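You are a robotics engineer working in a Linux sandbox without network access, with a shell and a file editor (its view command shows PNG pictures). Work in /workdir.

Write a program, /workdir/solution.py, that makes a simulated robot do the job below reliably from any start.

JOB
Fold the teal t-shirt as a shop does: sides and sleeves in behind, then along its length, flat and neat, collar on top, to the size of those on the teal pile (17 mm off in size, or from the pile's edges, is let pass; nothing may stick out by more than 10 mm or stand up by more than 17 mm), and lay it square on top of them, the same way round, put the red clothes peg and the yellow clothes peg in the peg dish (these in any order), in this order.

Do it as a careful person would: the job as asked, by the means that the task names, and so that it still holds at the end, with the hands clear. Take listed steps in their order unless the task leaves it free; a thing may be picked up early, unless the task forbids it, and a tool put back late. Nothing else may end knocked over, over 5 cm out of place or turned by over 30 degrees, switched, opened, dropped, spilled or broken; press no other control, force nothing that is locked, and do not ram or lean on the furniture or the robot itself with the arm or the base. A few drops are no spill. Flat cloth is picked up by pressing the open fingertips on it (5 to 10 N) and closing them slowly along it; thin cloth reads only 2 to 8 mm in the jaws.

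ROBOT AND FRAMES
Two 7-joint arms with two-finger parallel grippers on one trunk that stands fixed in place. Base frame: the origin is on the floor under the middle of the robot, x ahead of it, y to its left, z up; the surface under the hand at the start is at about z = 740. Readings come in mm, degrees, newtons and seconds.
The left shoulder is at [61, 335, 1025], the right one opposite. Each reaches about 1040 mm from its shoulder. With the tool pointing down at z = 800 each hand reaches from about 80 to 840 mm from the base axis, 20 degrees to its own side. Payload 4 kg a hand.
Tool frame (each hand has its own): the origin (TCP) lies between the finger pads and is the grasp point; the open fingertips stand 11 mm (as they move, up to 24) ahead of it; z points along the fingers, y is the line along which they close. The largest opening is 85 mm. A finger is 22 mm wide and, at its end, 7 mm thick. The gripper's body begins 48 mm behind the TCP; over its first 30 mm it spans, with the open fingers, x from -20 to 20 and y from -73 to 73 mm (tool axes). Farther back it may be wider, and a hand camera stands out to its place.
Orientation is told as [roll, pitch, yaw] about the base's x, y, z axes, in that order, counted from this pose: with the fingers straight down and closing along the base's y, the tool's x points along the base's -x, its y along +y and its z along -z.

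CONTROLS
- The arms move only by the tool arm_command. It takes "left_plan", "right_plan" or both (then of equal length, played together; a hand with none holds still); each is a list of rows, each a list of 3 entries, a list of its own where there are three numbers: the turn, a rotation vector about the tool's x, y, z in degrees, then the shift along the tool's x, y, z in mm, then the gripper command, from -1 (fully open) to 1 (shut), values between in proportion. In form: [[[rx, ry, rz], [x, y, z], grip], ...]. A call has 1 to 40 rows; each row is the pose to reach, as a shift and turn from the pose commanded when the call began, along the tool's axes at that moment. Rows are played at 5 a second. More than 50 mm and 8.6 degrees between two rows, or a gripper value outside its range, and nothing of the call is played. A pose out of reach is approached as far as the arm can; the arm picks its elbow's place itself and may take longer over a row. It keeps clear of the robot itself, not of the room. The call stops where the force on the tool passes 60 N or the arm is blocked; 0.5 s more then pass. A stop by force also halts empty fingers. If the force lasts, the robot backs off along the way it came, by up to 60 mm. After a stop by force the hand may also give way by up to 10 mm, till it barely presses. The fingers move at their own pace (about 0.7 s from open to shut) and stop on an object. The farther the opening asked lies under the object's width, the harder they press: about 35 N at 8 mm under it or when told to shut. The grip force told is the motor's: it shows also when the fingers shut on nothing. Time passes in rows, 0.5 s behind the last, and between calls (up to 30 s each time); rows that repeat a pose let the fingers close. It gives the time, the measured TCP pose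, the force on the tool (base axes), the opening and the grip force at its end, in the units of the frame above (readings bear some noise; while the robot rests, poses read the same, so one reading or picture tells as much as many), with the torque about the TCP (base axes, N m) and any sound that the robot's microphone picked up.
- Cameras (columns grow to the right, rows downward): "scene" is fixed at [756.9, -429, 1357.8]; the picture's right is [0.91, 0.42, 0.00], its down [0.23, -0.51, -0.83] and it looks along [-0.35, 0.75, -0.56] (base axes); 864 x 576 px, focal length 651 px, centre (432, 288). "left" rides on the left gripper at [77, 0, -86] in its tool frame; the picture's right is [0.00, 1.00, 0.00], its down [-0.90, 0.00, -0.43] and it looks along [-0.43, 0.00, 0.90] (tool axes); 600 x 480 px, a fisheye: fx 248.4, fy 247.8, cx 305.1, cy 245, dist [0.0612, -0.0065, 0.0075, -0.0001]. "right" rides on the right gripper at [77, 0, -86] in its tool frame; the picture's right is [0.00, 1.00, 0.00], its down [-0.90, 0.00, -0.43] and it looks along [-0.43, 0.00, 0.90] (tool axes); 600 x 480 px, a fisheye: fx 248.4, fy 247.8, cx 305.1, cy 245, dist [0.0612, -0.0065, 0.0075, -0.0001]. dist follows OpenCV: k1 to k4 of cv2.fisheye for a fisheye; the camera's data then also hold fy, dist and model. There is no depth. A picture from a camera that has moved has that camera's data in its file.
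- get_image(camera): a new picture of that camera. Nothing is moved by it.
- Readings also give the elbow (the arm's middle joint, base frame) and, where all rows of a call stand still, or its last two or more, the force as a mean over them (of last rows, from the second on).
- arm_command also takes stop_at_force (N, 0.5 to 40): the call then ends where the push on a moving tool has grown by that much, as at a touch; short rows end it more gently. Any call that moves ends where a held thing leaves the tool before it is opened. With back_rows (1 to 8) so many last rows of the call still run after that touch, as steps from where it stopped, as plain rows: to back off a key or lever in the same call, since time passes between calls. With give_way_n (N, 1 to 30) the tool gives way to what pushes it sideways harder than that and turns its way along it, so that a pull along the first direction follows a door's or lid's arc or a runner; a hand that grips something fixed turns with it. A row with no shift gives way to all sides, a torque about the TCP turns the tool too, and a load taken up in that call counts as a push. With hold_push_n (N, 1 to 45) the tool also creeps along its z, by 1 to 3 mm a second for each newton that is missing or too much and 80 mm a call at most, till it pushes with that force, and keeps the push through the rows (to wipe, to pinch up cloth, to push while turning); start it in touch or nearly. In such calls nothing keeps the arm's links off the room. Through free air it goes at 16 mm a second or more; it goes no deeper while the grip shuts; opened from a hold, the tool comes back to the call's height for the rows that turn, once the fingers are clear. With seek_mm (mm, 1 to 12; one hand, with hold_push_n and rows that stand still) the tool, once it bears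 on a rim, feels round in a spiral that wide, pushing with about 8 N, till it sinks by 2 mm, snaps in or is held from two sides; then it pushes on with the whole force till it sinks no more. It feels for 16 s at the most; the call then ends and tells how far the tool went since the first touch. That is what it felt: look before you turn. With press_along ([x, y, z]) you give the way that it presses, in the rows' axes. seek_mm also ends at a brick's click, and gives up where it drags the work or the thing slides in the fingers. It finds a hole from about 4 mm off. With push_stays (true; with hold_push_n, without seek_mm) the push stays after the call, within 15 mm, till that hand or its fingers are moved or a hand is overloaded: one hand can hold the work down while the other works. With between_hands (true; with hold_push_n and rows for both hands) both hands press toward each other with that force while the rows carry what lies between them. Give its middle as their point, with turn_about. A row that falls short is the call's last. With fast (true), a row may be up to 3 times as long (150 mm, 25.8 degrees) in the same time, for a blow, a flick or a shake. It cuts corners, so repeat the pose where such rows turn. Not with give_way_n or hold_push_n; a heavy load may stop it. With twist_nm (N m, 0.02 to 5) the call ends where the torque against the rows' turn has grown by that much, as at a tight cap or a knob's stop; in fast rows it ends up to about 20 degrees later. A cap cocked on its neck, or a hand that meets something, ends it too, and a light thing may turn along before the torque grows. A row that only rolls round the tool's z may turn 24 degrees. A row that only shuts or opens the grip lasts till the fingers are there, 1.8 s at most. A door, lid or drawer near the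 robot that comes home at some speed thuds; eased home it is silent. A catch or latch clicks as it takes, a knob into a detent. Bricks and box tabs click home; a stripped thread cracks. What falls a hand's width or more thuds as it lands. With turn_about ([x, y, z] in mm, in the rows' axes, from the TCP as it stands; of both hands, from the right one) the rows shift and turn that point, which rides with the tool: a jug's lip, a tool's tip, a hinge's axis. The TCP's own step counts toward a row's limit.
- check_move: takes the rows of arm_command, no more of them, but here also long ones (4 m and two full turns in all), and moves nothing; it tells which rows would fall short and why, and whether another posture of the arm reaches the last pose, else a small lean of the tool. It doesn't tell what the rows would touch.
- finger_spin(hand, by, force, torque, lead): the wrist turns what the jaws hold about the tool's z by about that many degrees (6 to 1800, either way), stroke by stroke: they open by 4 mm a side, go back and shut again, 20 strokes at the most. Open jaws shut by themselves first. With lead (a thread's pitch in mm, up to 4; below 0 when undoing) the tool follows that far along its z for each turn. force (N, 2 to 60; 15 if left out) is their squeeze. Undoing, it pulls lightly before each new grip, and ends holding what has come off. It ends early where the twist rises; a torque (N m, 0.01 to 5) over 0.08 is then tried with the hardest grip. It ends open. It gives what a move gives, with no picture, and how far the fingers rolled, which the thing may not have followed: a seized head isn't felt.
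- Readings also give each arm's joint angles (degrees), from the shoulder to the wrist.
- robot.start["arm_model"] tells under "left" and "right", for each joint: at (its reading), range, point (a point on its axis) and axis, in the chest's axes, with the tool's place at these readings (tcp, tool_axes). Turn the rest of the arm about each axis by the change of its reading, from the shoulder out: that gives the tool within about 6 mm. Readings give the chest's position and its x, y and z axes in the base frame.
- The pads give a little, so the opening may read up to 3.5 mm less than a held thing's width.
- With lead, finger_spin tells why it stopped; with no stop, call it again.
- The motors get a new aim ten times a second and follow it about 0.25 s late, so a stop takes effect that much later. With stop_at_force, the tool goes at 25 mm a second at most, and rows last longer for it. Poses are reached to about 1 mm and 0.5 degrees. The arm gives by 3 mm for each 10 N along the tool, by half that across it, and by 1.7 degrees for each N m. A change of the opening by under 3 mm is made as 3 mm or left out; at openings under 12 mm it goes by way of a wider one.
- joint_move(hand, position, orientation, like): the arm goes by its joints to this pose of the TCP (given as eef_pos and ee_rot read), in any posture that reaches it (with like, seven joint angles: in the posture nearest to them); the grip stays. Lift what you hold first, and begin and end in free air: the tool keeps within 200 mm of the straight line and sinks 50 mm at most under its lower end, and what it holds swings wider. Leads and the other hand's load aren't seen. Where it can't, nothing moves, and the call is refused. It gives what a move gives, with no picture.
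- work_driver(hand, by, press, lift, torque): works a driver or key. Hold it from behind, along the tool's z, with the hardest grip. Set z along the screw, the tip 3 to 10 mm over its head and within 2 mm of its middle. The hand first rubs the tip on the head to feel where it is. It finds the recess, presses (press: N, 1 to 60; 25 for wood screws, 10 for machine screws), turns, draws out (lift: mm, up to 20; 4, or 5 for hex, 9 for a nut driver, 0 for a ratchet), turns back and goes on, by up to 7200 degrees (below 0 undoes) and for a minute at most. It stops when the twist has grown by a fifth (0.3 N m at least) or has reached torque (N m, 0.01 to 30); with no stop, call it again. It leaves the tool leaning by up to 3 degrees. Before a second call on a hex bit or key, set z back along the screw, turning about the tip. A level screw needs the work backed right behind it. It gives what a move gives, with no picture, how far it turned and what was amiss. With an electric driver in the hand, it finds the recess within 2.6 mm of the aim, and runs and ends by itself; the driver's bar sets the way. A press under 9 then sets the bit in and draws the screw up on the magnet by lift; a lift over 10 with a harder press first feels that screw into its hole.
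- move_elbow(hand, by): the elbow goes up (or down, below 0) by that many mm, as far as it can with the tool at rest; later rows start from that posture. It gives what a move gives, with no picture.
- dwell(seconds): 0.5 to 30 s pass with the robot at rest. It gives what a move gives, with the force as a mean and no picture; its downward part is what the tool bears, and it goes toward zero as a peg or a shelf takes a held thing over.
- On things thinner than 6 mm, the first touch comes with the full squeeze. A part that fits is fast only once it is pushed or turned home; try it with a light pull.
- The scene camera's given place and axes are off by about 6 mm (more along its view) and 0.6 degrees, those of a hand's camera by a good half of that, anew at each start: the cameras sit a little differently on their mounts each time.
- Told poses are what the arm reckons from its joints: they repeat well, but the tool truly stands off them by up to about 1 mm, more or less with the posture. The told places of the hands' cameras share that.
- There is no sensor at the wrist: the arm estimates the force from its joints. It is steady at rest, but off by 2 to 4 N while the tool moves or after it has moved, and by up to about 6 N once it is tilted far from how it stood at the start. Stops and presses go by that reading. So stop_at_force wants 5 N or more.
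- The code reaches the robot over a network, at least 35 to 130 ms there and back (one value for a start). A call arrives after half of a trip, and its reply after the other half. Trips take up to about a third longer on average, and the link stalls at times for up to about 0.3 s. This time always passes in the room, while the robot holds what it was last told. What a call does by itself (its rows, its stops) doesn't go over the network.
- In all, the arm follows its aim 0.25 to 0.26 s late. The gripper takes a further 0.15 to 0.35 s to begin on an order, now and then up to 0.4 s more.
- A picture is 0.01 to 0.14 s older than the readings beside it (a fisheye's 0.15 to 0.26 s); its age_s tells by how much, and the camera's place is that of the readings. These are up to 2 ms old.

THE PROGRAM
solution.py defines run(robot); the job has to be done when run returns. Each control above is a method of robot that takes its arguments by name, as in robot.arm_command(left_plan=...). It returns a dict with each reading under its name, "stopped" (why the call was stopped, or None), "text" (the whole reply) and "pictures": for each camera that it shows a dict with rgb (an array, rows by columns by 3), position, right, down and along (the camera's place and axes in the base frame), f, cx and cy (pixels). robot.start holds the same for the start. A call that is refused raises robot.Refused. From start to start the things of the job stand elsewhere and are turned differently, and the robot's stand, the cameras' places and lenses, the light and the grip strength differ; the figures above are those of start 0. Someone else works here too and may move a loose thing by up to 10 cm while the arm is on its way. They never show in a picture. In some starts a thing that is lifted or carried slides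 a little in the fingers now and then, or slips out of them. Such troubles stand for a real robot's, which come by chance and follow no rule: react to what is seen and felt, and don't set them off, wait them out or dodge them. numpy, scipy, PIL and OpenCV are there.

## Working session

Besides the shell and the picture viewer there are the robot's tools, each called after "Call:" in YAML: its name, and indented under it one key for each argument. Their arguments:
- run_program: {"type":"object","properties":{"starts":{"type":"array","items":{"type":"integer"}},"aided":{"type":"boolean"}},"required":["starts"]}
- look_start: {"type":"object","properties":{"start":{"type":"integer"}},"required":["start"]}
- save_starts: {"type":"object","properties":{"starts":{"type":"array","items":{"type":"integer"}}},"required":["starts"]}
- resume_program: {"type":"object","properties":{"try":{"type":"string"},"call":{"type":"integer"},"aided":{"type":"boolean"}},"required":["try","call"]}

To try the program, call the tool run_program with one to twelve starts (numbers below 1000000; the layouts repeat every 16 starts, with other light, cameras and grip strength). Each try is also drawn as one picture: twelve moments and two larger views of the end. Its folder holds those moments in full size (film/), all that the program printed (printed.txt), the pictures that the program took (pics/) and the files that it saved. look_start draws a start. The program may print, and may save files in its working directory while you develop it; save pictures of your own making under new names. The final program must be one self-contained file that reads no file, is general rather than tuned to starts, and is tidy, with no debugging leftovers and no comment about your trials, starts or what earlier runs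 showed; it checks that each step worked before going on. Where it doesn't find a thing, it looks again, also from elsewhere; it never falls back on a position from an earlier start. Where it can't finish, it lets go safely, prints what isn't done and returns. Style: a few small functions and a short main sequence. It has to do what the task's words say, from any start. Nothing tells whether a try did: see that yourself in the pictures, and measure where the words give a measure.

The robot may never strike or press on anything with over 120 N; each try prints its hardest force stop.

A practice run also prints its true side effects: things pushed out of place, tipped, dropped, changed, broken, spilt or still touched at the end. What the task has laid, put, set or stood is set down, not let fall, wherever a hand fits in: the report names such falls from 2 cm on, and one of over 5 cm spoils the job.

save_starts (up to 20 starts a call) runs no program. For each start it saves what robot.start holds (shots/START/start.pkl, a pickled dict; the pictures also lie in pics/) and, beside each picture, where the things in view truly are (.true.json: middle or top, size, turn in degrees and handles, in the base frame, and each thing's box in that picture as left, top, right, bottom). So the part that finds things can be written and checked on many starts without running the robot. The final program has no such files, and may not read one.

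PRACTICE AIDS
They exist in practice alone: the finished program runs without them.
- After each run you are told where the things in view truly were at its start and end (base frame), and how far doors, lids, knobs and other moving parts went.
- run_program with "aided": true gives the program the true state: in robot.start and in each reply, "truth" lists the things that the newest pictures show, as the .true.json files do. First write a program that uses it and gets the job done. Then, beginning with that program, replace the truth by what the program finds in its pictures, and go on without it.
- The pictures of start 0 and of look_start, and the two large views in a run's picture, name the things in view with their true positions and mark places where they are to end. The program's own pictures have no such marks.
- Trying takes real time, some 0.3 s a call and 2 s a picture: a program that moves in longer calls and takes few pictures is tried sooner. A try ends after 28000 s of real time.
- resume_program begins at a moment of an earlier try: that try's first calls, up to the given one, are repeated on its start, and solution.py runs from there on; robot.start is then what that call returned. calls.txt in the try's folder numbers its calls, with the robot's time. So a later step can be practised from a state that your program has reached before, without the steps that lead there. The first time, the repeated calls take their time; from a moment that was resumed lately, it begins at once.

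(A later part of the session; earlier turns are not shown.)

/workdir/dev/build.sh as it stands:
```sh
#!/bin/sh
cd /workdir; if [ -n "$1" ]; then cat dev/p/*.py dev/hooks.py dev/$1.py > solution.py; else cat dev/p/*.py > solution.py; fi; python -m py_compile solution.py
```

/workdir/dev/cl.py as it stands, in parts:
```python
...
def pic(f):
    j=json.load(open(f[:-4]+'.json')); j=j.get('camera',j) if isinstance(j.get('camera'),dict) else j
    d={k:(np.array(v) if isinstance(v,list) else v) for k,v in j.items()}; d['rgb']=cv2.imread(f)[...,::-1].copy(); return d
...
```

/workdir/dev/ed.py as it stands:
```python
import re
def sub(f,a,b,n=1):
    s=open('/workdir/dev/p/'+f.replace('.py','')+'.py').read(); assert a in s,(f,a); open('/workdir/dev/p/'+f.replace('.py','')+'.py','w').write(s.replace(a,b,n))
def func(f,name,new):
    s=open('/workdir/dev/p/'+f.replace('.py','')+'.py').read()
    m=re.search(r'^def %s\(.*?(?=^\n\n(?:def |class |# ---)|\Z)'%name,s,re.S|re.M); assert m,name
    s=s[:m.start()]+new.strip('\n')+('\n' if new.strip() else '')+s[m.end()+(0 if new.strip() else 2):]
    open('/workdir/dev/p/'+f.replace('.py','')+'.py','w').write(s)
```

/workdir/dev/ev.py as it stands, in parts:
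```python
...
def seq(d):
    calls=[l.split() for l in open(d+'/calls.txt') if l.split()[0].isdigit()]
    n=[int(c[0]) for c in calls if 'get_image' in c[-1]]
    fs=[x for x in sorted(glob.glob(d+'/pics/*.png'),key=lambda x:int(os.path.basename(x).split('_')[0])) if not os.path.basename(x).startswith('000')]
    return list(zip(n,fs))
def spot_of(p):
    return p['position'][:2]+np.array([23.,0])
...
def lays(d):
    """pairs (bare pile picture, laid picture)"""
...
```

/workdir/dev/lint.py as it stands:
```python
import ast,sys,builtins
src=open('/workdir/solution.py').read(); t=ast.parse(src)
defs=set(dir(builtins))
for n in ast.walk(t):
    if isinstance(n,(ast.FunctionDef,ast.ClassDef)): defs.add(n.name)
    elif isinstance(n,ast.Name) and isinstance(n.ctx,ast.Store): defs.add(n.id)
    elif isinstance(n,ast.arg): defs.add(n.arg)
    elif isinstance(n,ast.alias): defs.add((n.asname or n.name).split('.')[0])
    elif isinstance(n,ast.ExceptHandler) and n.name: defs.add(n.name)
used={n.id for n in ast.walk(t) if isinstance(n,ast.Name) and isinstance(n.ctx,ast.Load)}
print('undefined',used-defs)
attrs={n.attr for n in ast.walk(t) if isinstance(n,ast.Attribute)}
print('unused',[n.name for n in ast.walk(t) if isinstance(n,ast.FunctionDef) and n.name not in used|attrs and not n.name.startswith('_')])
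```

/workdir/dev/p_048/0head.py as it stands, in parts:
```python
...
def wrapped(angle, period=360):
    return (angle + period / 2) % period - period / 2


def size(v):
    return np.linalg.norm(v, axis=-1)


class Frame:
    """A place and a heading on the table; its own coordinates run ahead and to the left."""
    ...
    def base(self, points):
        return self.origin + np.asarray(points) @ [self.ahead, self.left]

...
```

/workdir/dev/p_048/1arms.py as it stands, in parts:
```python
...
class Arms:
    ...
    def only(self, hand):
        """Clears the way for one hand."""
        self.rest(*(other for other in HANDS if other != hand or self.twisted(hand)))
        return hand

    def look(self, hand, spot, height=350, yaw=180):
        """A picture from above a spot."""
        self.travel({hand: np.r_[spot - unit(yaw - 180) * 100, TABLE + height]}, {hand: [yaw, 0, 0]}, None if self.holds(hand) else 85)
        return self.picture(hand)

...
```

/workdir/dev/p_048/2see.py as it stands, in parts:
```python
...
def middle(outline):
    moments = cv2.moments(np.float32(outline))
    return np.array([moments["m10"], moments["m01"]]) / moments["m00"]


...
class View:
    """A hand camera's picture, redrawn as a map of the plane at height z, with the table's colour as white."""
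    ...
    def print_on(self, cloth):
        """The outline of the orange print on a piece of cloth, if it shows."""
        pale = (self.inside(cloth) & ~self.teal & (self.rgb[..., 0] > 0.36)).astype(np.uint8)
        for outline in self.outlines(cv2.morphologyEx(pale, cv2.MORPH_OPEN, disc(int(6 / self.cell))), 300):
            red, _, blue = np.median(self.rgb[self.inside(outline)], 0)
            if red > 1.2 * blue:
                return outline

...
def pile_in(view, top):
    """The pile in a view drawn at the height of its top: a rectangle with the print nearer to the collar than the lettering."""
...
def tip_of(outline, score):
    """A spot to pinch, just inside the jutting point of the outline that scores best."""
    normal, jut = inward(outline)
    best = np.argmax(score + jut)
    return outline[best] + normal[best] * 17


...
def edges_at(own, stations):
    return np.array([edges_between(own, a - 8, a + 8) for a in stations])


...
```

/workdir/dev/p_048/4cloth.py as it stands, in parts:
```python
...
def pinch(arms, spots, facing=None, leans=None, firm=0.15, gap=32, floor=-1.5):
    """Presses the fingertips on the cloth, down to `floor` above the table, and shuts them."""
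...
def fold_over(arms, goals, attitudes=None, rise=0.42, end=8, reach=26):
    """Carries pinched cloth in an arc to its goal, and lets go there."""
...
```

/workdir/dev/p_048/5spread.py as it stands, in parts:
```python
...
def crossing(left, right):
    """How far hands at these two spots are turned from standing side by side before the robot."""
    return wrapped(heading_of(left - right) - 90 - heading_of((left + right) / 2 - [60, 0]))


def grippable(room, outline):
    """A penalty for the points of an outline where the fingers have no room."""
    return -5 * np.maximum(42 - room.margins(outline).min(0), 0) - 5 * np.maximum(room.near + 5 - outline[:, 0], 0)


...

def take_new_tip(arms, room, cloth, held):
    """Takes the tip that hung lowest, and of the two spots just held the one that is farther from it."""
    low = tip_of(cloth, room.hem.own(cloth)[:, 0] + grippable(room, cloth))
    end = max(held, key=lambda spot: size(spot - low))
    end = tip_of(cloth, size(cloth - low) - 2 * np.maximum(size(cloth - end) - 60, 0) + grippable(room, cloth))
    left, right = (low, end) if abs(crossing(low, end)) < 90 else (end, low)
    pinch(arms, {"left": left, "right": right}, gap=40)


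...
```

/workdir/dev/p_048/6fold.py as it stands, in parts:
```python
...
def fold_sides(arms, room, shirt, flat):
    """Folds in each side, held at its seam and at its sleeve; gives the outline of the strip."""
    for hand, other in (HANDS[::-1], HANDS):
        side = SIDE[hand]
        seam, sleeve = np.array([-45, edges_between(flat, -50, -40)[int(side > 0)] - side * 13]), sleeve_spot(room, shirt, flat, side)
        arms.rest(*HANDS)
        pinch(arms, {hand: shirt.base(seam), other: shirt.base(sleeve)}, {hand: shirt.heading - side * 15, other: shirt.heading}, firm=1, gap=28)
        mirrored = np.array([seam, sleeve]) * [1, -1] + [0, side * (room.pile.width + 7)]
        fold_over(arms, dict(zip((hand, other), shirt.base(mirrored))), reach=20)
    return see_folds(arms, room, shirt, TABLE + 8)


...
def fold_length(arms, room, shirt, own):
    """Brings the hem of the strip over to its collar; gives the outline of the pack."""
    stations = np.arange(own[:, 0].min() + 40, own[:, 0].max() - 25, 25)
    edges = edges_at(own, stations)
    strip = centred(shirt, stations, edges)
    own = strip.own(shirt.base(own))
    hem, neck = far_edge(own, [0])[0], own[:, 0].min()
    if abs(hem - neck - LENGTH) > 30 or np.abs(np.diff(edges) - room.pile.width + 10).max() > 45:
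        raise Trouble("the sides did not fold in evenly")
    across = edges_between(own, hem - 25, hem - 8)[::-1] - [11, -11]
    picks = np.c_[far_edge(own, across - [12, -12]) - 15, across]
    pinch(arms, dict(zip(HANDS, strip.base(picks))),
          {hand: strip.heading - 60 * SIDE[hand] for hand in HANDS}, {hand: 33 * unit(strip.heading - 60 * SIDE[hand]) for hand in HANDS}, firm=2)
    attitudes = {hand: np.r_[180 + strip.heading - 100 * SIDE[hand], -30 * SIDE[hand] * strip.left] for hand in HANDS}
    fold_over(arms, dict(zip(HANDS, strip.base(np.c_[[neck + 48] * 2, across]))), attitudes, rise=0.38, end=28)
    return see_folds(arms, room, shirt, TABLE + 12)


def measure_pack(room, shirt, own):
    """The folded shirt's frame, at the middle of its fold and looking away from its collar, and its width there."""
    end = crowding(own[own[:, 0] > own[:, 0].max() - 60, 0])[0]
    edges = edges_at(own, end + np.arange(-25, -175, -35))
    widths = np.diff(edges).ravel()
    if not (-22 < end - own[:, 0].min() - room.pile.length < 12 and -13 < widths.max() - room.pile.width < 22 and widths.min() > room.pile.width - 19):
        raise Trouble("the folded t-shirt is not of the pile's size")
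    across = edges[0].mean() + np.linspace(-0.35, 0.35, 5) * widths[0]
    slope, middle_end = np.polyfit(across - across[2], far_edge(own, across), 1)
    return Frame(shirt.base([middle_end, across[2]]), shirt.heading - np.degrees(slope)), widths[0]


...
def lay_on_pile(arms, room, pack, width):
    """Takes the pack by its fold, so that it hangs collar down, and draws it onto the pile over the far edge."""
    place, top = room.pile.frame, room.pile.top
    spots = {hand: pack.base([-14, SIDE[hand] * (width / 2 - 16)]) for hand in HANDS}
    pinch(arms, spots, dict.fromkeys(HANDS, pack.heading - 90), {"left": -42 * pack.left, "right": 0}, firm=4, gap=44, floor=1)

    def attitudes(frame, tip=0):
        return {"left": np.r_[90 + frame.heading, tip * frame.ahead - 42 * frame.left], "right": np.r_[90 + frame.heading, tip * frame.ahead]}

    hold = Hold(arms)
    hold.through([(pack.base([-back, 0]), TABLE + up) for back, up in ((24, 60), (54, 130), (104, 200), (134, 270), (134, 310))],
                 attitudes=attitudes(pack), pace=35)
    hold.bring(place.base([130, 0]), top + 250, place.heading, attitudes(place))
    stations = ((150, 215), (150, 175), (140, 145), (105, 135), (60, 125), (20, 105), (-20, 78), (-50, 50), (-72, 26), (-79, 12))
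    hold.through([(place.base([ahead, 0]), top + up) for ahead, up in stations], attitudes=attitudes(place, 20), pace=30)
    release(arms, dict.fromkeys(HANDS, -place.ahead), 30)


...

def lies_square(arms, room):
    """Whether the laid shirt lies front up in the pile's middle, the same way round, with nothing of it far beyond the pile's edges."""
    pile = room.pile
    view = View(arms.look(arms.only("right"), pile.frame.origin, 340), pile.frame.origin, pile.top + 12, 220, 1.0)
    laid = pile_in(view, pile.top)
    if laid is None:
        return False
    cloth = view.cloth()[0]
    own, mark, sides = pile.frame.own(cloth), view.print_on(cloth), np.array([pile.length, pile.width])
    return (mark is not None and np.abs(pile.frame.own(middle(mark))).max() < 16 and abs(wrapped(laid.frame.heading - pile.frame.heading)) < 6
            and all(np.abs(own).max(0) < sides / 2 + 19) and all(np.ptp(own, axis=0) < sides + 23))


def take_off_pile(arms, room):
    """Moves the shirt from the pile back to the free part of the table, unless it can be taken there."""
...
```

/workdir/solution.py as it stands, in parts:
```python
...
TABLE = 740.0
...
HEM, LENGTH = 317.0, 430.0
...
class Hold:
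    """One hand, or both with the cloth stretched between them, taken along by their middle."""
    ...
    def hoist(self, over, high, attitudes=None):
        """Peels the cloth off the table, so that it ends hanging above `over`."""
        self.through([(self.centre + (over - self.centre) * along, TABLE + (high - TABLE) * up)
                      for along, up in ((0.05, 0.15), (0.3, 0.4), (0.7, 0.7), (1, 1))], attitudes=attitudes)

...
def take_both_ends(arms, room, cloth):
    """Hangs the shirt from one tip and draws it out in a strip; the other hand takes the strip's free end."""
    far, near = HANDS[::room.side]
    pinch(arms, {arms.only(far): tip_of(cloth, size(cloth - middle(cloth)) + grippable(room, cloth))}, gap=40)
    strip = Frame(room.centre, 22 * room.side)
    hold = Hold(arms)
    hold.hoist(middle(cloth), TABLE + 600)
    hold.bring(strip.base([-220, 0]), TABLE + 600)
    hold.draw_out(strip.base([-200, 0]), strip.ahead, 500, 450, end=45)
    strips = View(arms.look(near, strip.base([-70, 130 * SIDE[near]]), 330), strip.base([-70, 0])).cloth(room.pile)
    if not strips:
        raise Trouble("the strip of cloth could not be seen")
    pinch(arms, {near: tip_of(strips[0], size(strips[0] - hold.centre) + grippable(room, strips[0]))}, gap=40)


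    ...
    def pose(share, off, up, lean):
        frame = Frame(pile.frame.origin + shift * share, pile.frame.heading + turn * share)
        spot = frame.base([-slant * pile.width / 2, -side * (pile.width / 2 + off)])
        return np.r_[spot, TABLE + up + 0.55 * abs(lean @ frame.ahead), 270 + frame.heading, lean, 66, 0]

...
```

View /workdir/pics/m.png

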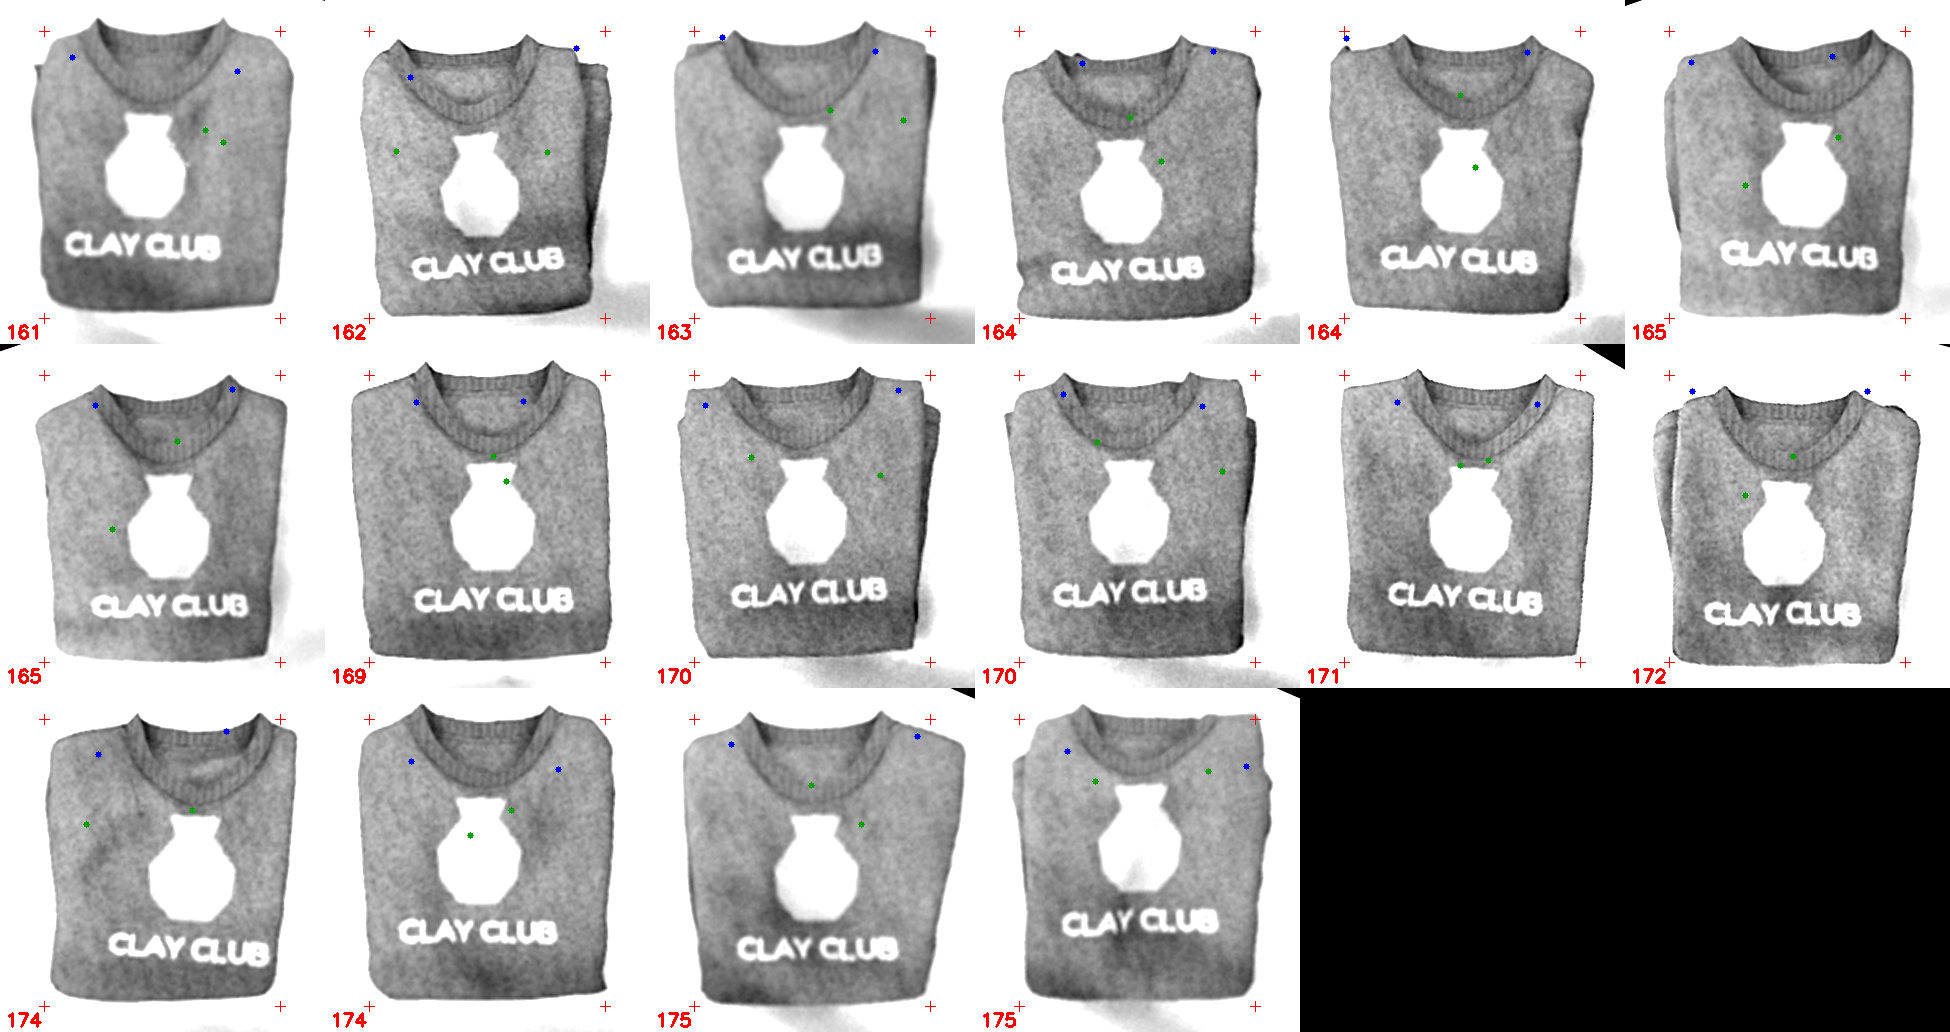

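```bash
cd /workdir; python - <<'E'
exec(open('dev/ed.py').read())
sub('6fold','''    """Folds in each side, held at its seam and at its sleeve; gives the outline of the strip."""''','''    """Folds in each side, held at its seam and its sleeve. The strip is left narrower at the hem, which has to stay hidden underneath."""''')
sub('6fold','''        mirrored = np.array([seam, sleeve]) * [1, -1] + [0, side * (room.pile.width + 7)]
        fold_over(arms, dict(zip((hand, other), shirt.base(mirrored))), reach=20)''','''        fold_over(arms, {hand: shirt.base(seam * [1, -1] + [0, side * (room.pile.width - 7)]),
                         other: shirt.base(sleeve * [1, -1] + [0, side * (room.pile.width + 10)])}, reach=20)''')
sub('6fold','''-13 < widths.max() - room.pile.width < 22 and widths.min() > room.pile.width - 19''','''-16 < widths.max() - room.pile.width < 22 and widths.min() > room.pile.width - 25''')
sub('6fold','''np.abs(np.diff(edges) - room.pile.width + 10).max() > 45''','''np.abs(np.diff(edges) - room.pile.width + 15).max() > 45''')
sub('6fold','''    place, top = room.pile.frame, room.pile.top
    spots = {hand: pack''','''    place, top = Frame(room.pile.frame.base([0, -3]), room.pile.frame.heading), room.pile.top
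    spots = {hand: pack''')
func('6fold','lies_square','''def lies_square(arms, room):
    """Whether the laid shirt lies front up in the pile's middle, the same way round, to its size and with nothing sticking out."""
    pile = room.pile
    view = View(arms.look(arms.only("right"), pile.frame.origin, 340), pile.frame.origin, pile.top + 12, 220, 1.0)
    laid = pile_in(view, pile.top)
    mark = view.print_on(view.cloth()[0]) if laid else None
    if mark is None:
        return False
    own, sides = pile.frame.own(view.cloth()[0]), np.array([pile.length, pile.width])
    flanks = np.abs(edges_at(own, np.arange(-95, 96, 10)))
    square = np.abs(pile.frame.own(middle(mark))).max() < 16 and abs(wrapped(laid.frame.heading - pile.frame.heading)) < 6
    to_size = all(np.abs(own).max(0) < sides / 2 + 18) and all(np.ptp(own, axis=0) < sides + 23)
    return square and to_size and all(flanks.max(0) - np.median(flanks, 0) < 9)
''')
func('5spread','take_new_tip','''def take_new_tip(arms, room, cloth, held, vary):
    """Takes the tip that hung lowest and one of the two spots just held: the one farther from it or, for a change, the nearer."""
    low = tip_of(cloth, room.hem.own(cloth)[:, 0] + grippable(room, cloth))
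    nearer, farther = sorted(held, key=lambda spot: size(spot - low))
    end = nearer if vary and size(nearer - low) > 200 else farther
    end = tip_of(cloth, size(cloth - low) - 2 * np.maximum(size(cloth - end) - 60, 0) + grippable(room, cloth))
    left, right = (low, end) if abs(crossing(low, end)) < 90 else (end, low)
    pinch(arms, {"left": left, "right": right}, gap=40)
''')
sub('5spread','take_new_tip(arms, room, cloth, held)\n                held,','take_new_tip(arms, room, cloth, held, vary=tip_lays == 2)\n                held,')
E
sh dev/build.sh; python dev/lint.py; diff -r dev/p_048 dev/p | grep '^>' | cut -c1-160
cat > /tmp/t.py <<'E'
import sys; sys.path.insert(0,'/workdir/dev')
import ev,cl
from ev import *
from types import SimpleNamespace as NS
# offline: the new acceptance check on the recorded lays
for k in (200,201,202,203,204,205,206,207,208,209,212,214):
    for fa,fb,n in lays(f'/workdir/runs/048_start{k}'):
        pa,pb=pic(fa),pic(fb); bare=pile_in(View(pa,spot_of(pb),789,220,1.0),802)
        arms=NS(look=lambda *a:pb, only=lambda h:h)
        print(k,n,cl.lies_square(arms,NS(pile=bare)),end=' | ')
# offline: the spots of the varied re-grip
got=[]; cl.pinch=lambda arms,spots,**k:got.append(spots)
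ims=[]
for k,n,c in ((212,379,(550,-100)),(212,426,(550,-100)),(212,512,(550,-100)),(212,559,(550,-100)),(212,645,(550,-100)),(212,743,(550,-100)),(200,73,(550,50)),(209,306,(550,-200)),(206,334,(550,-200)),(205,288,(550,-50))):
    p=pic(dict(seq(f'/workdir/runs/048_start{k}'))[n]); v=View(p,np.array(c,float),744,340,2.0)
    cloth=min(v.cloth(),key=lambda o:size(middle(o)-c)); lo=cloth[cloth[:,0]<cloth[:,0].min()+55]
    held=[lo[lo[:,1].argmax()]+[5,-17],lo[lo[:,1].argmin()]+[5,17]]
    room=NS(hem=Frame([750,c[1]],0),near=200,margins=lambda q:np.full((2,len(q)),99.))
    cl.take_new_tip(None,room,cloth,held,True)
    im=np.uint8(np.clip(v.rgb*235,0,255))[...,::-1].copy()
    for h,s in got[-1].items(): cv2.circle(im,tuple(np.int32((s-v.corner)/2).tolist()),5,(255,0,0) if h=='left' else (0,0,255),2)
    ims.append(im.transpose(1,0,2)[::-1,::-1][80:])
cv2.imwrite('/workdir/pics/m.png',np.vstack([np.hstack(ims[:5]),np.hstack(ims[5:])]))
E
python /tmp/t.py
```

```text
undefined set()
unused []
> def take_new_tip(arms, room, cloth, held, vary):
>     """Takes the tip that hung lowest and one of the two spots just held: the one farther from it or, for a change, the nearer."""
>     nearer, farther = sorted(held, key=lambda spot: size(spot - low))
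>     end = nearer if vary and size(nearer - low) > 200 else farther
>                 take_new_tip(arms, room, cloth, held, vary=tip_lays == 2)
>     """Folds in each side, held at its seam and its sleeve. The strip is left narrower at the hem, which has to stay hidden underneath."""
>         fold_over(arms, {hand: shirt.base(seam * [1, -1] + [0, side * (room.pile.width - 7)]),
>                          other: shirt.base(sleeve * [1, -1] + [0, side * (room.pile.width + 10)])}, reach=20)
>     if abs(hem - neck - LENGTH) > 30 or np.abs(np.diff(edges) - room.pile.width + 15).max() > 45:
>     if not (-22 < end - own[:, 0].min() - room.pile.length < 12 and -16 < widths.max() - room.pile.width < 22 and widths.min() > room.pile.width - 25):
>     place, top = Frame(room.pile.frame.base([0, -3]), room.pile.frame.heading), room.pile.top
>     """Whether the laid shirt lies front up in the pile's middle, the same way round, to its size and with nothing sticking out."""
>     mark = view.print_on(view.cloth()[0]) if laid else None
>     if mark is None:
>     own, sides = pile.frame.own(view.cloth()[0]), np.array([pile.length, pile.width])
>     flanks = np.abs(edges_at(own, np.arange(-95, 96, 10)))
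>     square = np.abs(pile.frame.own(middle(mark))).max() < 16 and abs(wrapped(laid.frame.heading - pile.frame.heading)) < 6
>     to_size = all(np.abs(own).max(0) < sides / 2 + 18) and all(np.ptp(own, axis=0) < sides + 23)
>     return square and to_size and all(flanks.max(0) - np.median(flanks, 0) < 9)
200 231 True | 201 187 True | 202 183 True | 203 137 False | 203 289 False | 203 422 True | 204 169 True | 205 149 False | 205 380 False | 205 472 False | 205 582 True | 206 177 False | 206 430 False | 207 167 False | 207 288 False | 207 399 False | 207 527 False | 207 618 False | 207 754 False | 208 116 True | 209 170 False | 209 449 False | 209 562 True | 212 162 False | 212 337 False | 212 936 True | 214 141 True | 
```

View /workdir/pics/m.png

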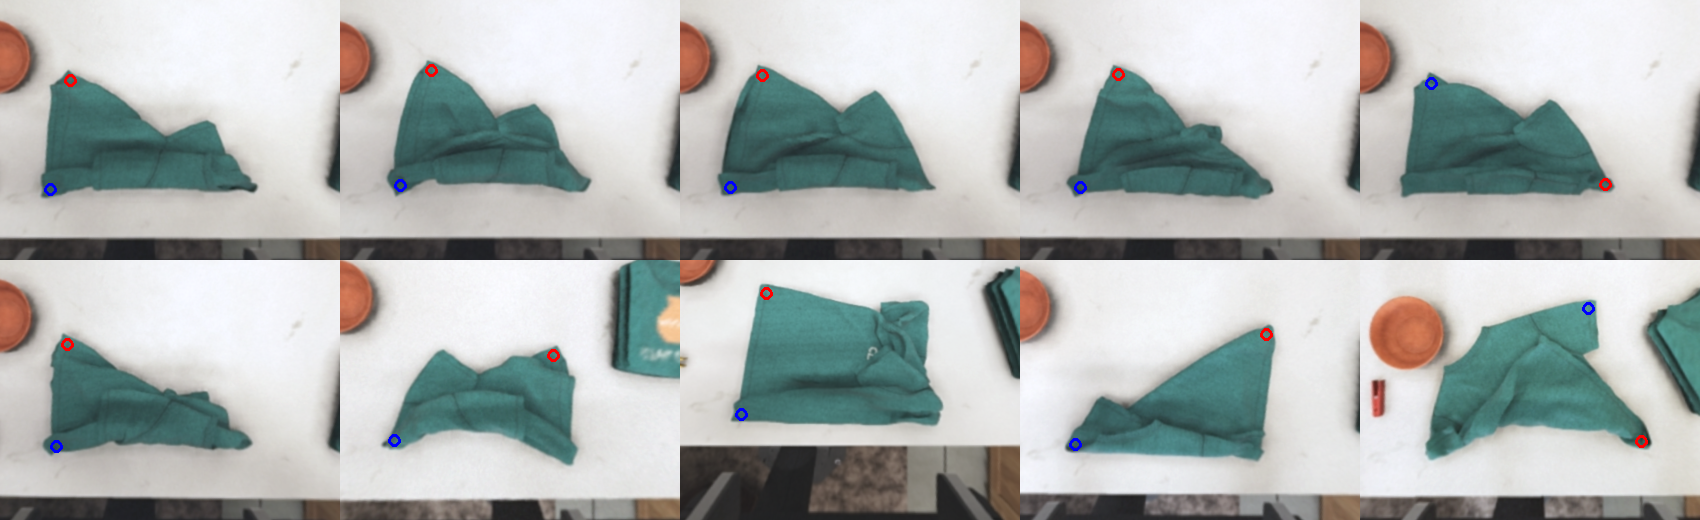

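```bash
cd /workdir; python - <<'E'
exec(open('dev/ed.py').read())
sub('5spread','size(nearer - low) > 200','size(nearer - low) > 170')
sub('5spread','''    hold = Hold(arms)
    hold.hoist(hold.centre if over is None else over, TABLE + 470)''','''    hold = Hold(arms, max(size(arms.pose["left"][:2] - arms.pose["right"][:2]), HEM - 50))
    hold.hoist(hold.centre if over is None else over, TABLE + 470)''')
E
sh dev/build.sh; python dev/lint.py; grep -n -i -E "debug|trial|start[0-9]|truth|open\(|print\(" solution.py; awk 'length>160' solution.py | wc -l
```

```text
undefined set()
unused []
1113:        print(f"Not done: {what} ({trouble})")
1123:        print(f"Not done: the whole job ({trouble})")
1
```

Call:
run_program:
  starts: [210,211,213,215,216,217,218,219,220,221,222,223]
  aided: false

```text
start 210: the program ran to its end; ended at 2188 s after 697 calls; force stops 0; side effects: none; picture: runs/049_start210/film.png
truly, at the start (base frame, mm): teal t-shirt middle [566.0, 77.0, 766.0], its own corners (two of the hem, then the upper outer ends) [[585.0, 78.0, 741.0], [531.0, 117.0, 741.0], [497.0, 142.0, 745.0], [656.0, 36.0, 741.0]], the middle of its top edge [520.0, 182.0, 741.0], 24% lying open; clothes peg middle [453.0, 376.0, 747.0], turned 45.0 degrees; dish top [643.0, 417.0, 747.0], turned -53.0 degrees; clothes peg middle [417.0, 499.0, 747.0], turned 130.0 degrees; peg dish middle [643.0, 417.0, 761.0], turned -53.0 degrees
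truly, at the end (base frame, mm): teal t-shirt middle [663.0, -282.0, 815.0], its own corners (two of the hem, then the upper outer ends) [[739.0, -248.0, 811.0], [725.0, -344.0, 820.0], [710.0, -246.0, 820.0], [711.0, -313.0, 817.0]], the middle of its top edge [783.0, -293.0, 803.0], 28% lying open; clothes peg middle [641.0, 398.0, 754.0], turned -2.0 degrees; dish top [643.0, 414.0, 747.0], turned -55.0 degrees; clothes peg middle [642.0, 427.0, 754.0], turned -180.0 degrees; peg dish middle [643.0, 414.0, 761.0], turned -55.0 degrees; folded teal t-shirt middle [667.0, -279.0, 792.0], turned -92.0 degrees; folded teal t-shirt middle [673.0, -276.0, 771.0], turned -91.0 degrees; folded teal t-shirt middle [667.0, -284.0, 750.0], turned -94.0 degrees

start 211: the program ran to its end; ended at 468 s after 198 calls; force stops 0; side effects: none; picture: runs/049_start211/film.png
truly, at the start (base frame, mm): teal t-shirt middle [543.0, -102.0, 766.0], its own corners (two of the hem, then the upper outer ends) [[562.0, -106.0, 741.0], [521.0, -54.0, 741.0], [494.0, -21.0, 745.0], [618.0, -167.0, 741.0]], the middle of its top edge [528.0, 12.0, 741.0], 24% lying open; clothes peg middle [462.0, 229.0, 747.0], turned 34.0 degrees; dish top [624.0, 329.0, 747.0], turned -124.0 degrees; clothes peg middle [328.0, 382.0, 747.0], turned -129.0 degrees; peg dish middle [624.0, 329.0, 761.0], turned -124.0 degrees
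truly, at the end (base frame, mm): teal t-shirt middle [597.0, -467.0, 814.0], its own corners (two of the hem, then the upper outer ends) [[694.0, -421.0, 810.0], [676.0, -502.0, 822.0], [631.0, -556.0, 813.0], [645.0, -465.0, 808.0]], the middle of its top edge [704.0, -478.0, 804.0], 27% lying open; clothes peg middle [623.0, 308.0, 754.0], turned 2.0 degrees; dish top [624.0, 324.0, 747.0], turned -125.0 degrees; clothes peg middle [626.0, 337.0, 754.0], turned -180.0 degrees; folded teal t-shirt middle [597.0, -461.0, 792.0], turned -91.0 degrees; folded teal t-shirt middle [604.0, -456.0, 771.0], turned -90.0 degrees; folded teal t-shirt middle [597.0, -460.0, 750.0], turned -92.0 degrees; peg dish middle [624.0, 324.0, 761.0], turned -125.0 degrees

start 213: the program ran to its end; ended at 497 s after 198 calls; force stops 0; side effects: none; picture: runs/049_start213/film.png
truly, at the start (base frame, mm): teal t-shirt middle [416.0, 34.0, 766.0], its own corners (two of the hem, then the upper outer ends) [[433.0, 27.0, 741.0], [403.0, 86.0, 741.0], [384.0, 123.0, 745.0], [478.0, -43.0, 741.0]], the middle of its top edge [423.0, 149.0, 741.0], 24% lying open; clothes peg middle [282.0, 321.0, 747.0], turned 61.0 degrees; dish top [422.0, 362.0, 747.0], turned -57.0 degrees; clothes peg middle [311.0, 523.0, 747.0], turned -28.0 degrees; peg dish middle [422.0, 362.0, 761.0], turned -57.0 degrees
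truly, at the end (base frame, mm): teal t-shirt middle [418.0, -354.0, 815.0], its own corners (two of the hem, then the upper outer ends) [[529.0, -338.0, 810.0], [477.0, -430.0, 813.0], [464.0, -346.0, 813.0], [439.0, -395.0, 812.0]], the middle of its top edge [521.0, -413.0, 804.0], 29% lying open; clothes peg middle [421.0, 342.0, 754.0], turned -1.0 degrees; dish top [422.0, 358.0, 747.0], turned -58.0 degrees; clothes peg middle [420.0, 373.0, 754.0], turned 0.0 degrees; peg dish middle [422.0, 358.0, 761.0], turned -58.0 degrees

start 215: the program ran to its end; ended at 1448 s after 502 calls; force stops 0; side effects: none; picture: runs/049_start215/film.png
truly, at the start (base frame, mm): teal t-shirt middle [392.0, 24.0, 766.0], its own corners (two of the hem, then the upper outer ends) [[411.0, 24.0, 741.0], [358.0, 65.0, 741.0], [324.0, 90.0, 745.0], [481.0, -19.0, 741.0]], the middle of its top edge [348.0, 130.0, 741.0], 24% lying open; clothes peg middle [343.0, 257.0, 747.0], turned 159.0 degrees; dish top [588.0, 356.0, 747.0], turned -92.0 degrees; clothes peg middle [329.0, 536.0, 747.0], turned 33.0 degrees; peg dish middle [588.0, 356.0, 761.0], turned -92.0 degrees
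truly, at the end (base frame, mm): teal t-shirt middle [448.0, -370.0, 814.0], its own corners (two of the hem, then the upper outer ends) [[558.0, -308.0, 810.0], [536.0, -413.0, 811.0], [508.0, -430.0, 815.0], [464.0, -335.0, 807.0]], the middle of its top edge [558.0, -378.0, 804.0], 28% lying open; clothes peg middle [588.0, 340.0, 754.0], turned 176.0 degrees; dish top [588.0, 356.0, 747.0], turned -93.0 degrees; clothes peg middle [587.0, 372.0, 754.0], turned 0.0 degrees; peg dish middle [588.0, 356.0, 761.0], turned -93.0 degrees

start 216: the program ran to its end; ended at 2215 s after 744 calls; force stops 0; side effects: none; picture: runs/049_start216/film.png
truly, at the start (base frame, mm): teal t-shirt middle [532.0, -43.0, 766.0], its own corners (two of the hem, then the upper outer ends) [[550.0, -50.0, 741.0], [516.0, 8.0, 741.0], [493.0, 43.0, 745.0], [599.0, -116.0, 741.0]], the middle of its top edge [531.0, 72.0, 741.0], 24% lying open; clothes peg middle [421.0, 323.0, 747.0], turned 107.0 degrees; dish top [653.0, 372.0, 747.0], turned -75.0 degrees; clothes peg middle [449.0, 419.0, 747.0], turned 172.0 degrees; peg dish middle [653.0, 372.0, 761.0], turned -75.0 degrees; folded teal t-shirt middle [612.0, -251.0, 792.0], turned -95.0 degrees; folded teal t-shirt middle [618.0, -249.0, 771.0], turned -94.0 degrees
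truly, at the end (base frame, mm): teal t-shirt middle [612.0, -249.0, 814.0], its own corners (two of the hem, then the upper outer ends) [[718.0, -199.0, 807.0], [707.0, -305.0, 804.0], [675.0, -240.0, 812.0], [667.0, -218.0, 818.0]], the middle of its top edge [724.0, -266.0, 805.0], 28% lying open; clothes peg middle [652.0, 359.0, 754.0], turned 178.0 degrees; dish top [653.0, 372.0, 747.0], turned -75.0 degrees; clothes peg middle [656.0, 386.0, 754.0], turned 180.0 degrees; peg dish middle [653.0, 372.0, 761.0], turned -75.0 degrees; folded teal t-shirt middle [613.0, -251.0, 792.0], turned -95.0 degrees; folded teal t-shirt middle [618.0, -249.0, 771.0], turned -94.0 degrees; folded teal t-shirt middle [612.0, -257.0, 750.0], turned -97.0 degrees

start 217: the program ran to its end; ended at 4289 s after 1340 calls; force stops 0; side effects: none; picture: runs/049_start217/film.png
truly, at the start (base frame, mm): teal t-shirt middle [614.0, -313.0, 766.0], its own corners (two of the hem, then the upper outer ends) [[630.0, -324.0, 741.0], [610.0, -260.0, 741.0], [597.0, -220.0, 745.0], [662.0, -400.0, 741.0]], the middle of its top edge [639.0, -201.0, 741.0], 24% lying open; clothes peg middle [472.0, -69.0, 747.0], turned 143.0 degrees; dish top [652.0, 130.0, 747.0], turned -69.0 degrees; clothes peg middle [524.0, 135.0, 747.0], turned -99.0 degrees; peg dish middle [652.0, 130.0, 761.0], turned -69.0 degrees
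truly, at the end (base frame, mm): teal t-shirt middle [577.0, -644.0, 813.0], its own corners (two of the hem, then the upper outer ends) [[700.0, -554.0, 780.0], [651.0, -715.0, 812.0], [590.0, -713.0, 811.0], [650.0, -616.0, 808.0]], the middle of its top edge [679.0, -687.0, 800.0], 31% lying open; clothes peg middle [652.0, 116.0, 754.0], turned -180.0 degrees; dish top [652.0, 130.0, 747.0], turned -69.0 degrees; clothes peg middle [652.0, 144.0, 754.0], turned -1.0 degrees; folded teal t-shirt middle [571.0, -642.0, 792.0], turned -109.0 degrees; folded teal t-shirt middle [580.0, -639.0, 771.0], turned -112.0 degrees; folded teal t-shirt middle [608.0, -635.0, 750.0], turned -105.0 degrees

start 218: the program ran to its end; ended at 2057 s after 708 calls; force stops 0; side effects: none; picture: runs/049_start218/film.png
truly, at the start (base frame, mm): teal t-shirt middle [579.0, -41.0, 766.0], its own corners (two of the hem, then the upper outer ends) [[595.0, -52.0, 741.0], [576.0, 12.0, 741.0], [563.0, 52.0, 745.0], [626.0, -128.0, 741.0]], the middle of its top edge [606.0, 70.0, 741.0], 24% lying open; clothes peg middle [487.0, 287.0, 747.0], turned -90.0 degrees; dish top [666.0, 310.0, 747.0], turned -88.0 degrees; clothes peg middle [424.0, 460.0, 747.0], turned -66.0 degrees; peg dish middle [666.0, 310.0, 761.0], turned -88.0 degrees
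truly, at the end (base frame, mm): teal t-shirt middle [622.0, -514.0, 815.0], its own corners (two of the hem, then the upper outer ends) [[723.0, -452.0, 809.0], [714.0, -565.0, 809.0], [654.0, -555.0, 813.0], [692.0, -510.0, 821.0]], the middle of its top edge [736.0, -527.0, 803.0], 28% lying open; clothes peg middle [670.0, 296.0, 754.0], turned 3.0 degrees; dish top [668.0, 307.0, 747.0], turned -88.0 degrees; clothes peg middle [668.0, 323.0, 756.0], turned -5.0 degrees; folded teal t-shirt middle [624.0, -505.0, 792.0], turned -89.0 degrees; folded teal t-shirt middle [632.0, -499.0, 771.0], turned -89.0 degrees; peg dish middle [668.0, 307.0, 761.0], turned -88.0 degrees

start 219: the program ran to its end; ended at 1057 s after 353 calls; force stops 0; side effects: none; picture: runs/049_start219/film.png
truly, at the start (base frame, mm): teal t-shirt middle [425.0, -211.0, 766.0], its own corners (two of the hem, then the upper outer ends) [[443.0, -214.0, 741.0], [400.0, -163.0, 741.0], [372.0, -132.0, 745.0], [503.0, -271.0, 741.0]], the middle of its top edge [404.0, -98.0, 741.0], 24% lying open; clothes peg middle [279.0, 66.0, 747.0], turned -66.0 degrees; dish top [484.0, 90.0, 747.0], turned -106.0 degrees; clothes peg middle [384.0, 235.0, 747.0], turned -26.0 degrees; peg dish middle [484.0, 90.0, 761.0], turned -106.0 degrees
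truly, at the end (base frame, mm): teal t-shirt middle [459.0, -642.0, 814.0], its own corners (two of the hem, then the upper outer ends) [[522.0, -560.0, 807.0], [574.0, -643.0, 807.0], [497.0, -609.0, 816.0], [530.0, -664.0, 816.0]], the middle of its top edge [564.0, -607.0, 804.0], 28% lying open; clothes peg middle [485.0, 72.0, 754.0], turned 3.0 degrees; dish top [485.0, 89.0, 747.0], turned -107.0 degrees; clothes peg middle [483.0, 104.0, 754.0], turned 0.0 degrees; folded teal t-shirt middle [460.0, -640.0, 792.0], turned -67.0 degrees; folded teal t-shirt middle [463.0, -638.0, 771.0], turned -66.0 degrees; folded teal t-shirt middle [460.0, -639.0, 750.0], turned -67.0 degrees

start 220: the program ran to its end; ended at 438 s after 178 calls; force stops 0; side effects: none; picture: runs/049_start220/film.png
truly, at the start (base frame, mm): teal t-shirt middle [581.0, -142.0, 766.0], its own corners (two of the hem, then the upper outer ends) [[597.0, -152.0, 741.0], [575.0, -89.0, 741.0], [560.0, -50.0, 745.0], [632.0, -227.0, 741.0]], the middle of its top edge [602.0, -29.0, 741.0], 24% lying open; clothes peg middle [403.0, 134.0, 747.0], turned -125.0 degrees; dish top [653.0, 126.0, 747.0], turned -107.0 degrees; clothes peg middle [373.0, 359.0, 747.0], turned -178.0 degrees; peg dish middle [653.0, 126.0, 761.0], turned -107.0 degrees; folded teal t-shirt middle [595.0, -442.0, 792.0], turned -66.0 degrees
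truly, at the end (base frame, mm): teal t-shirt middle [591.0, -441.0, 814.0], its own corners (two of the hem, then the upper outer ends) [[664.0, -373.0, 810.0], [706.0, -443.0, 814.0], [642.0, -468.0, 816.0], [603.0, -382.0, 811.0]], the middle of its top edge [689.0, -407.0, 807.0], 25% lying open; clothes peg middle [654.0, 103.0, 756.0], turned -179.0 degrees; dish top [653.0, 119.0, 747.0], turned -108.0 degrees; clothes peg middle [652.0, 131.0, 754.0], turned -179.0 degrees; folded teal t-shirt middle [595.0, -442.0, 792.0], turned -66.0 degrees; folded teal t-shirt middle [598.0, -440.0, 771.0], turned -65.0 degrees; folded teal t-shirt middle [596.0, -446.0, 750.0], turned -68.0 degrees

start 221: the program ran to its end; ended at 2464 s after 787 calls; force stops 0; side effects: none; picture: runs/049_start221/film.png
truly, at the start (base frame, mm): teal t-shirt middle [448.0, -93.0, 766.0], its own corners (two of the hem, then the upper outer ends) [[466.0, -101.0, 741.0], [435.0, -42.0, 741.0], [414.0, -5.0, 745.0], [511.0, -170.0, 741.0]], the middle of its top edge [453.0, 21.0, 741.0], 24% lying open; clothes peg middle [454.0, 167.0, 747.0], turned -66.0 degrees; dish top [575.0, 176.0, 747.0], turned -102.0 degrees; clothes peg middle [517.0, 357.0, 747.0], turned 8.0 degrees; folded teal t-shirt middle [547.0, -396.0, 792.0], turned -63.0 degrees; folded teal t-shirt middle [549.0, -394.0, 771.0], turned -62.0 degrees; peg dish middle [575.0, 176.0, 761.0], turned -102.0 degrees; folded teal t-shirt middle [547.0, -402.0, 750.0], turned -64.0 degrees
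truly, at the end (base frame, mm): teal t-shirt middle [545.0, -400.0, 815.0], its own corners (two of the hem, then the upper outer ends) [[601.0, -321.0, 809.0], [645.0, -412.0, 808.0], [586.0, -423.0, 824.0], [571.0, -339.0, 818.0]], the middle of its top edge [649.0, -356.0, 804.0], 27% lying open; clothes peg middle [573.0, 156.0, 754.0], turned -2.0 degrees; dish top [576.0, 173.0, 747.0], turned -103.0 degrees; clothes peg middle [575.0, 187.0, 754.0], turned -1.0 degrees; folded teal t-shirt middle [547.0, -397.0, 792.0], turned -63.0 degrees; folded teal t-shirt middle [547.0, -402.0, 750.0], turned -64.0 degrees; peg dish middle [576.0, 173.0, 761.0], turned -103.0 degrees

start 222: the program ran to its end; ended at 1956 s after 661 calls; force stops 0; side effects: none; picture: runs/049_start222/film.png
truly, at the start (base frame, mm): teal t-shirt middle [531.0, -285.0, 766.0], its own corners (two of the hem, then the upper outer ends) [[549.0, -290.0, 741.0], [509.0, -236.0, 741.0], [484.0, -203.0, 745.0], [604.0, -351.0, 741.0]], the middle of its top edge [518.0, -171.0, 741.0], 24% lying open; clothes peg middle [537.0, -11.0, 747.0], turned -150.0 degrees; dish top [623.0, 127.0, 747.0], turned -55.0 degrees; clothes peg middle [300.0, 86.0, 747.0], turned 128.0 degrees; peg dish middle [623.0, 127.0, 761.0], turned -55.0 degrees; folded teal t-shirt middle [488.0, -633.0, 792.0], turned -94.0 degrees; folded teal t-shirt middle [494.0, -631.0, 771.0], turned -93.0 degrees; folded teal t-shirt middle [488.0, -639.0, 750.0], turned -96.0 degrees
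truly, at the end (base frame, mm): teal t-shirt middle [472.0, -633.0, 815.0], its own corners (two of the hem, then the upper outer ends) [[568.0, -602.0, 810.0], [562.0, -694.0, 808.0], [516.0, -679.0, 826.0], [537.0, -588.0, 814.0]], the middle of its top edge [583.0, -643.0, 804.0], 27% lying open; clothes peg middle [623.0, 109.0, 754.0], turned 177.0 degrees; dish top [622.0, 125.0, 747.0], turned -55.0 degrees; clothes peg middle [623.0, 141.0, 754.0], turned -178.0 degrees; folded teal t-shirt middle [475.0, -633.0, 792.0], turned -94.0 degrees; folded teal t-shirt middle [481.0, -630.0, 771.0], turned -94.0 degrees; folded teal t-shirt middle [479.0, -629.0, 750.0], turned -94.0 degrees

start 223: the program ran to its end; ended at 822 s after 307 calls; force stops 0; side effects: none; picture: runs/049_start223/film.png
truly, at the start (base frame, mm): teal t-shirt middle [557.0, -162.0, 766.0], its own corners (two of the hem, then the upper outer ends) [[575.0, -168.0, 741.0], [539.0, -112.0, 741.0], [515.0, -77.0, 745.0], [625.0, -233.0, 741.0]], the middle of its top edge [552.0, -47.0, 741.0], 24% lying open; clothes peg middle [390.0, 31.0, 747.0], turned 24.0 degrees; dish top [689.0, 220.0, 747.0], turned -59.0 degrees; clothes peg middle [472.0, 171.0, 747.0], turned -28.0 degrees; peg dish middle [689.0, 220.0, 761.0], turned -59.0 degrees; folded teal t-shirt middle [646.0, -441.0, 792.0], turned -62.0 degrees; folded teal t-shirt middle [648.0, -439.0, 771.0], turned -61.0 degrees
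truly, at the end (base frame, mm): teal t-shirt middle [637.0, -438.0, 813.0], its own corners (two of the hem, then the upper outer ends) [[689.0, -332.0, 809.0], [761.0, -450.0, 813.0], [683.0, -413.0, 822.0], [658.0, -371.0, 819.0]], the middle of its top edge [738.0, -392.0, 804.0], 29% lying open; clothes peg middle [690.0, 206.0, 754.0], turned -2.0 degrees; dish top [690.0, 221.0, 747.0], turned -60.0 degrees; clothes peg middle [692.0, 231.0, 756.0], turned -1.0 degrees; folded teal t-shirt middle [646.0, -441.0, 792.0], turned -62.0 degrees; folded teal t-shirt middle [648.0, -439.0, 771.0], turned -61.0 degrees; folded teal t-shirt middle [646.0, -447.0, 750.0], turned -64.0 degrees; peg dish middle [690.0, 221.0, 761.0], turned -60.0 degrees
```

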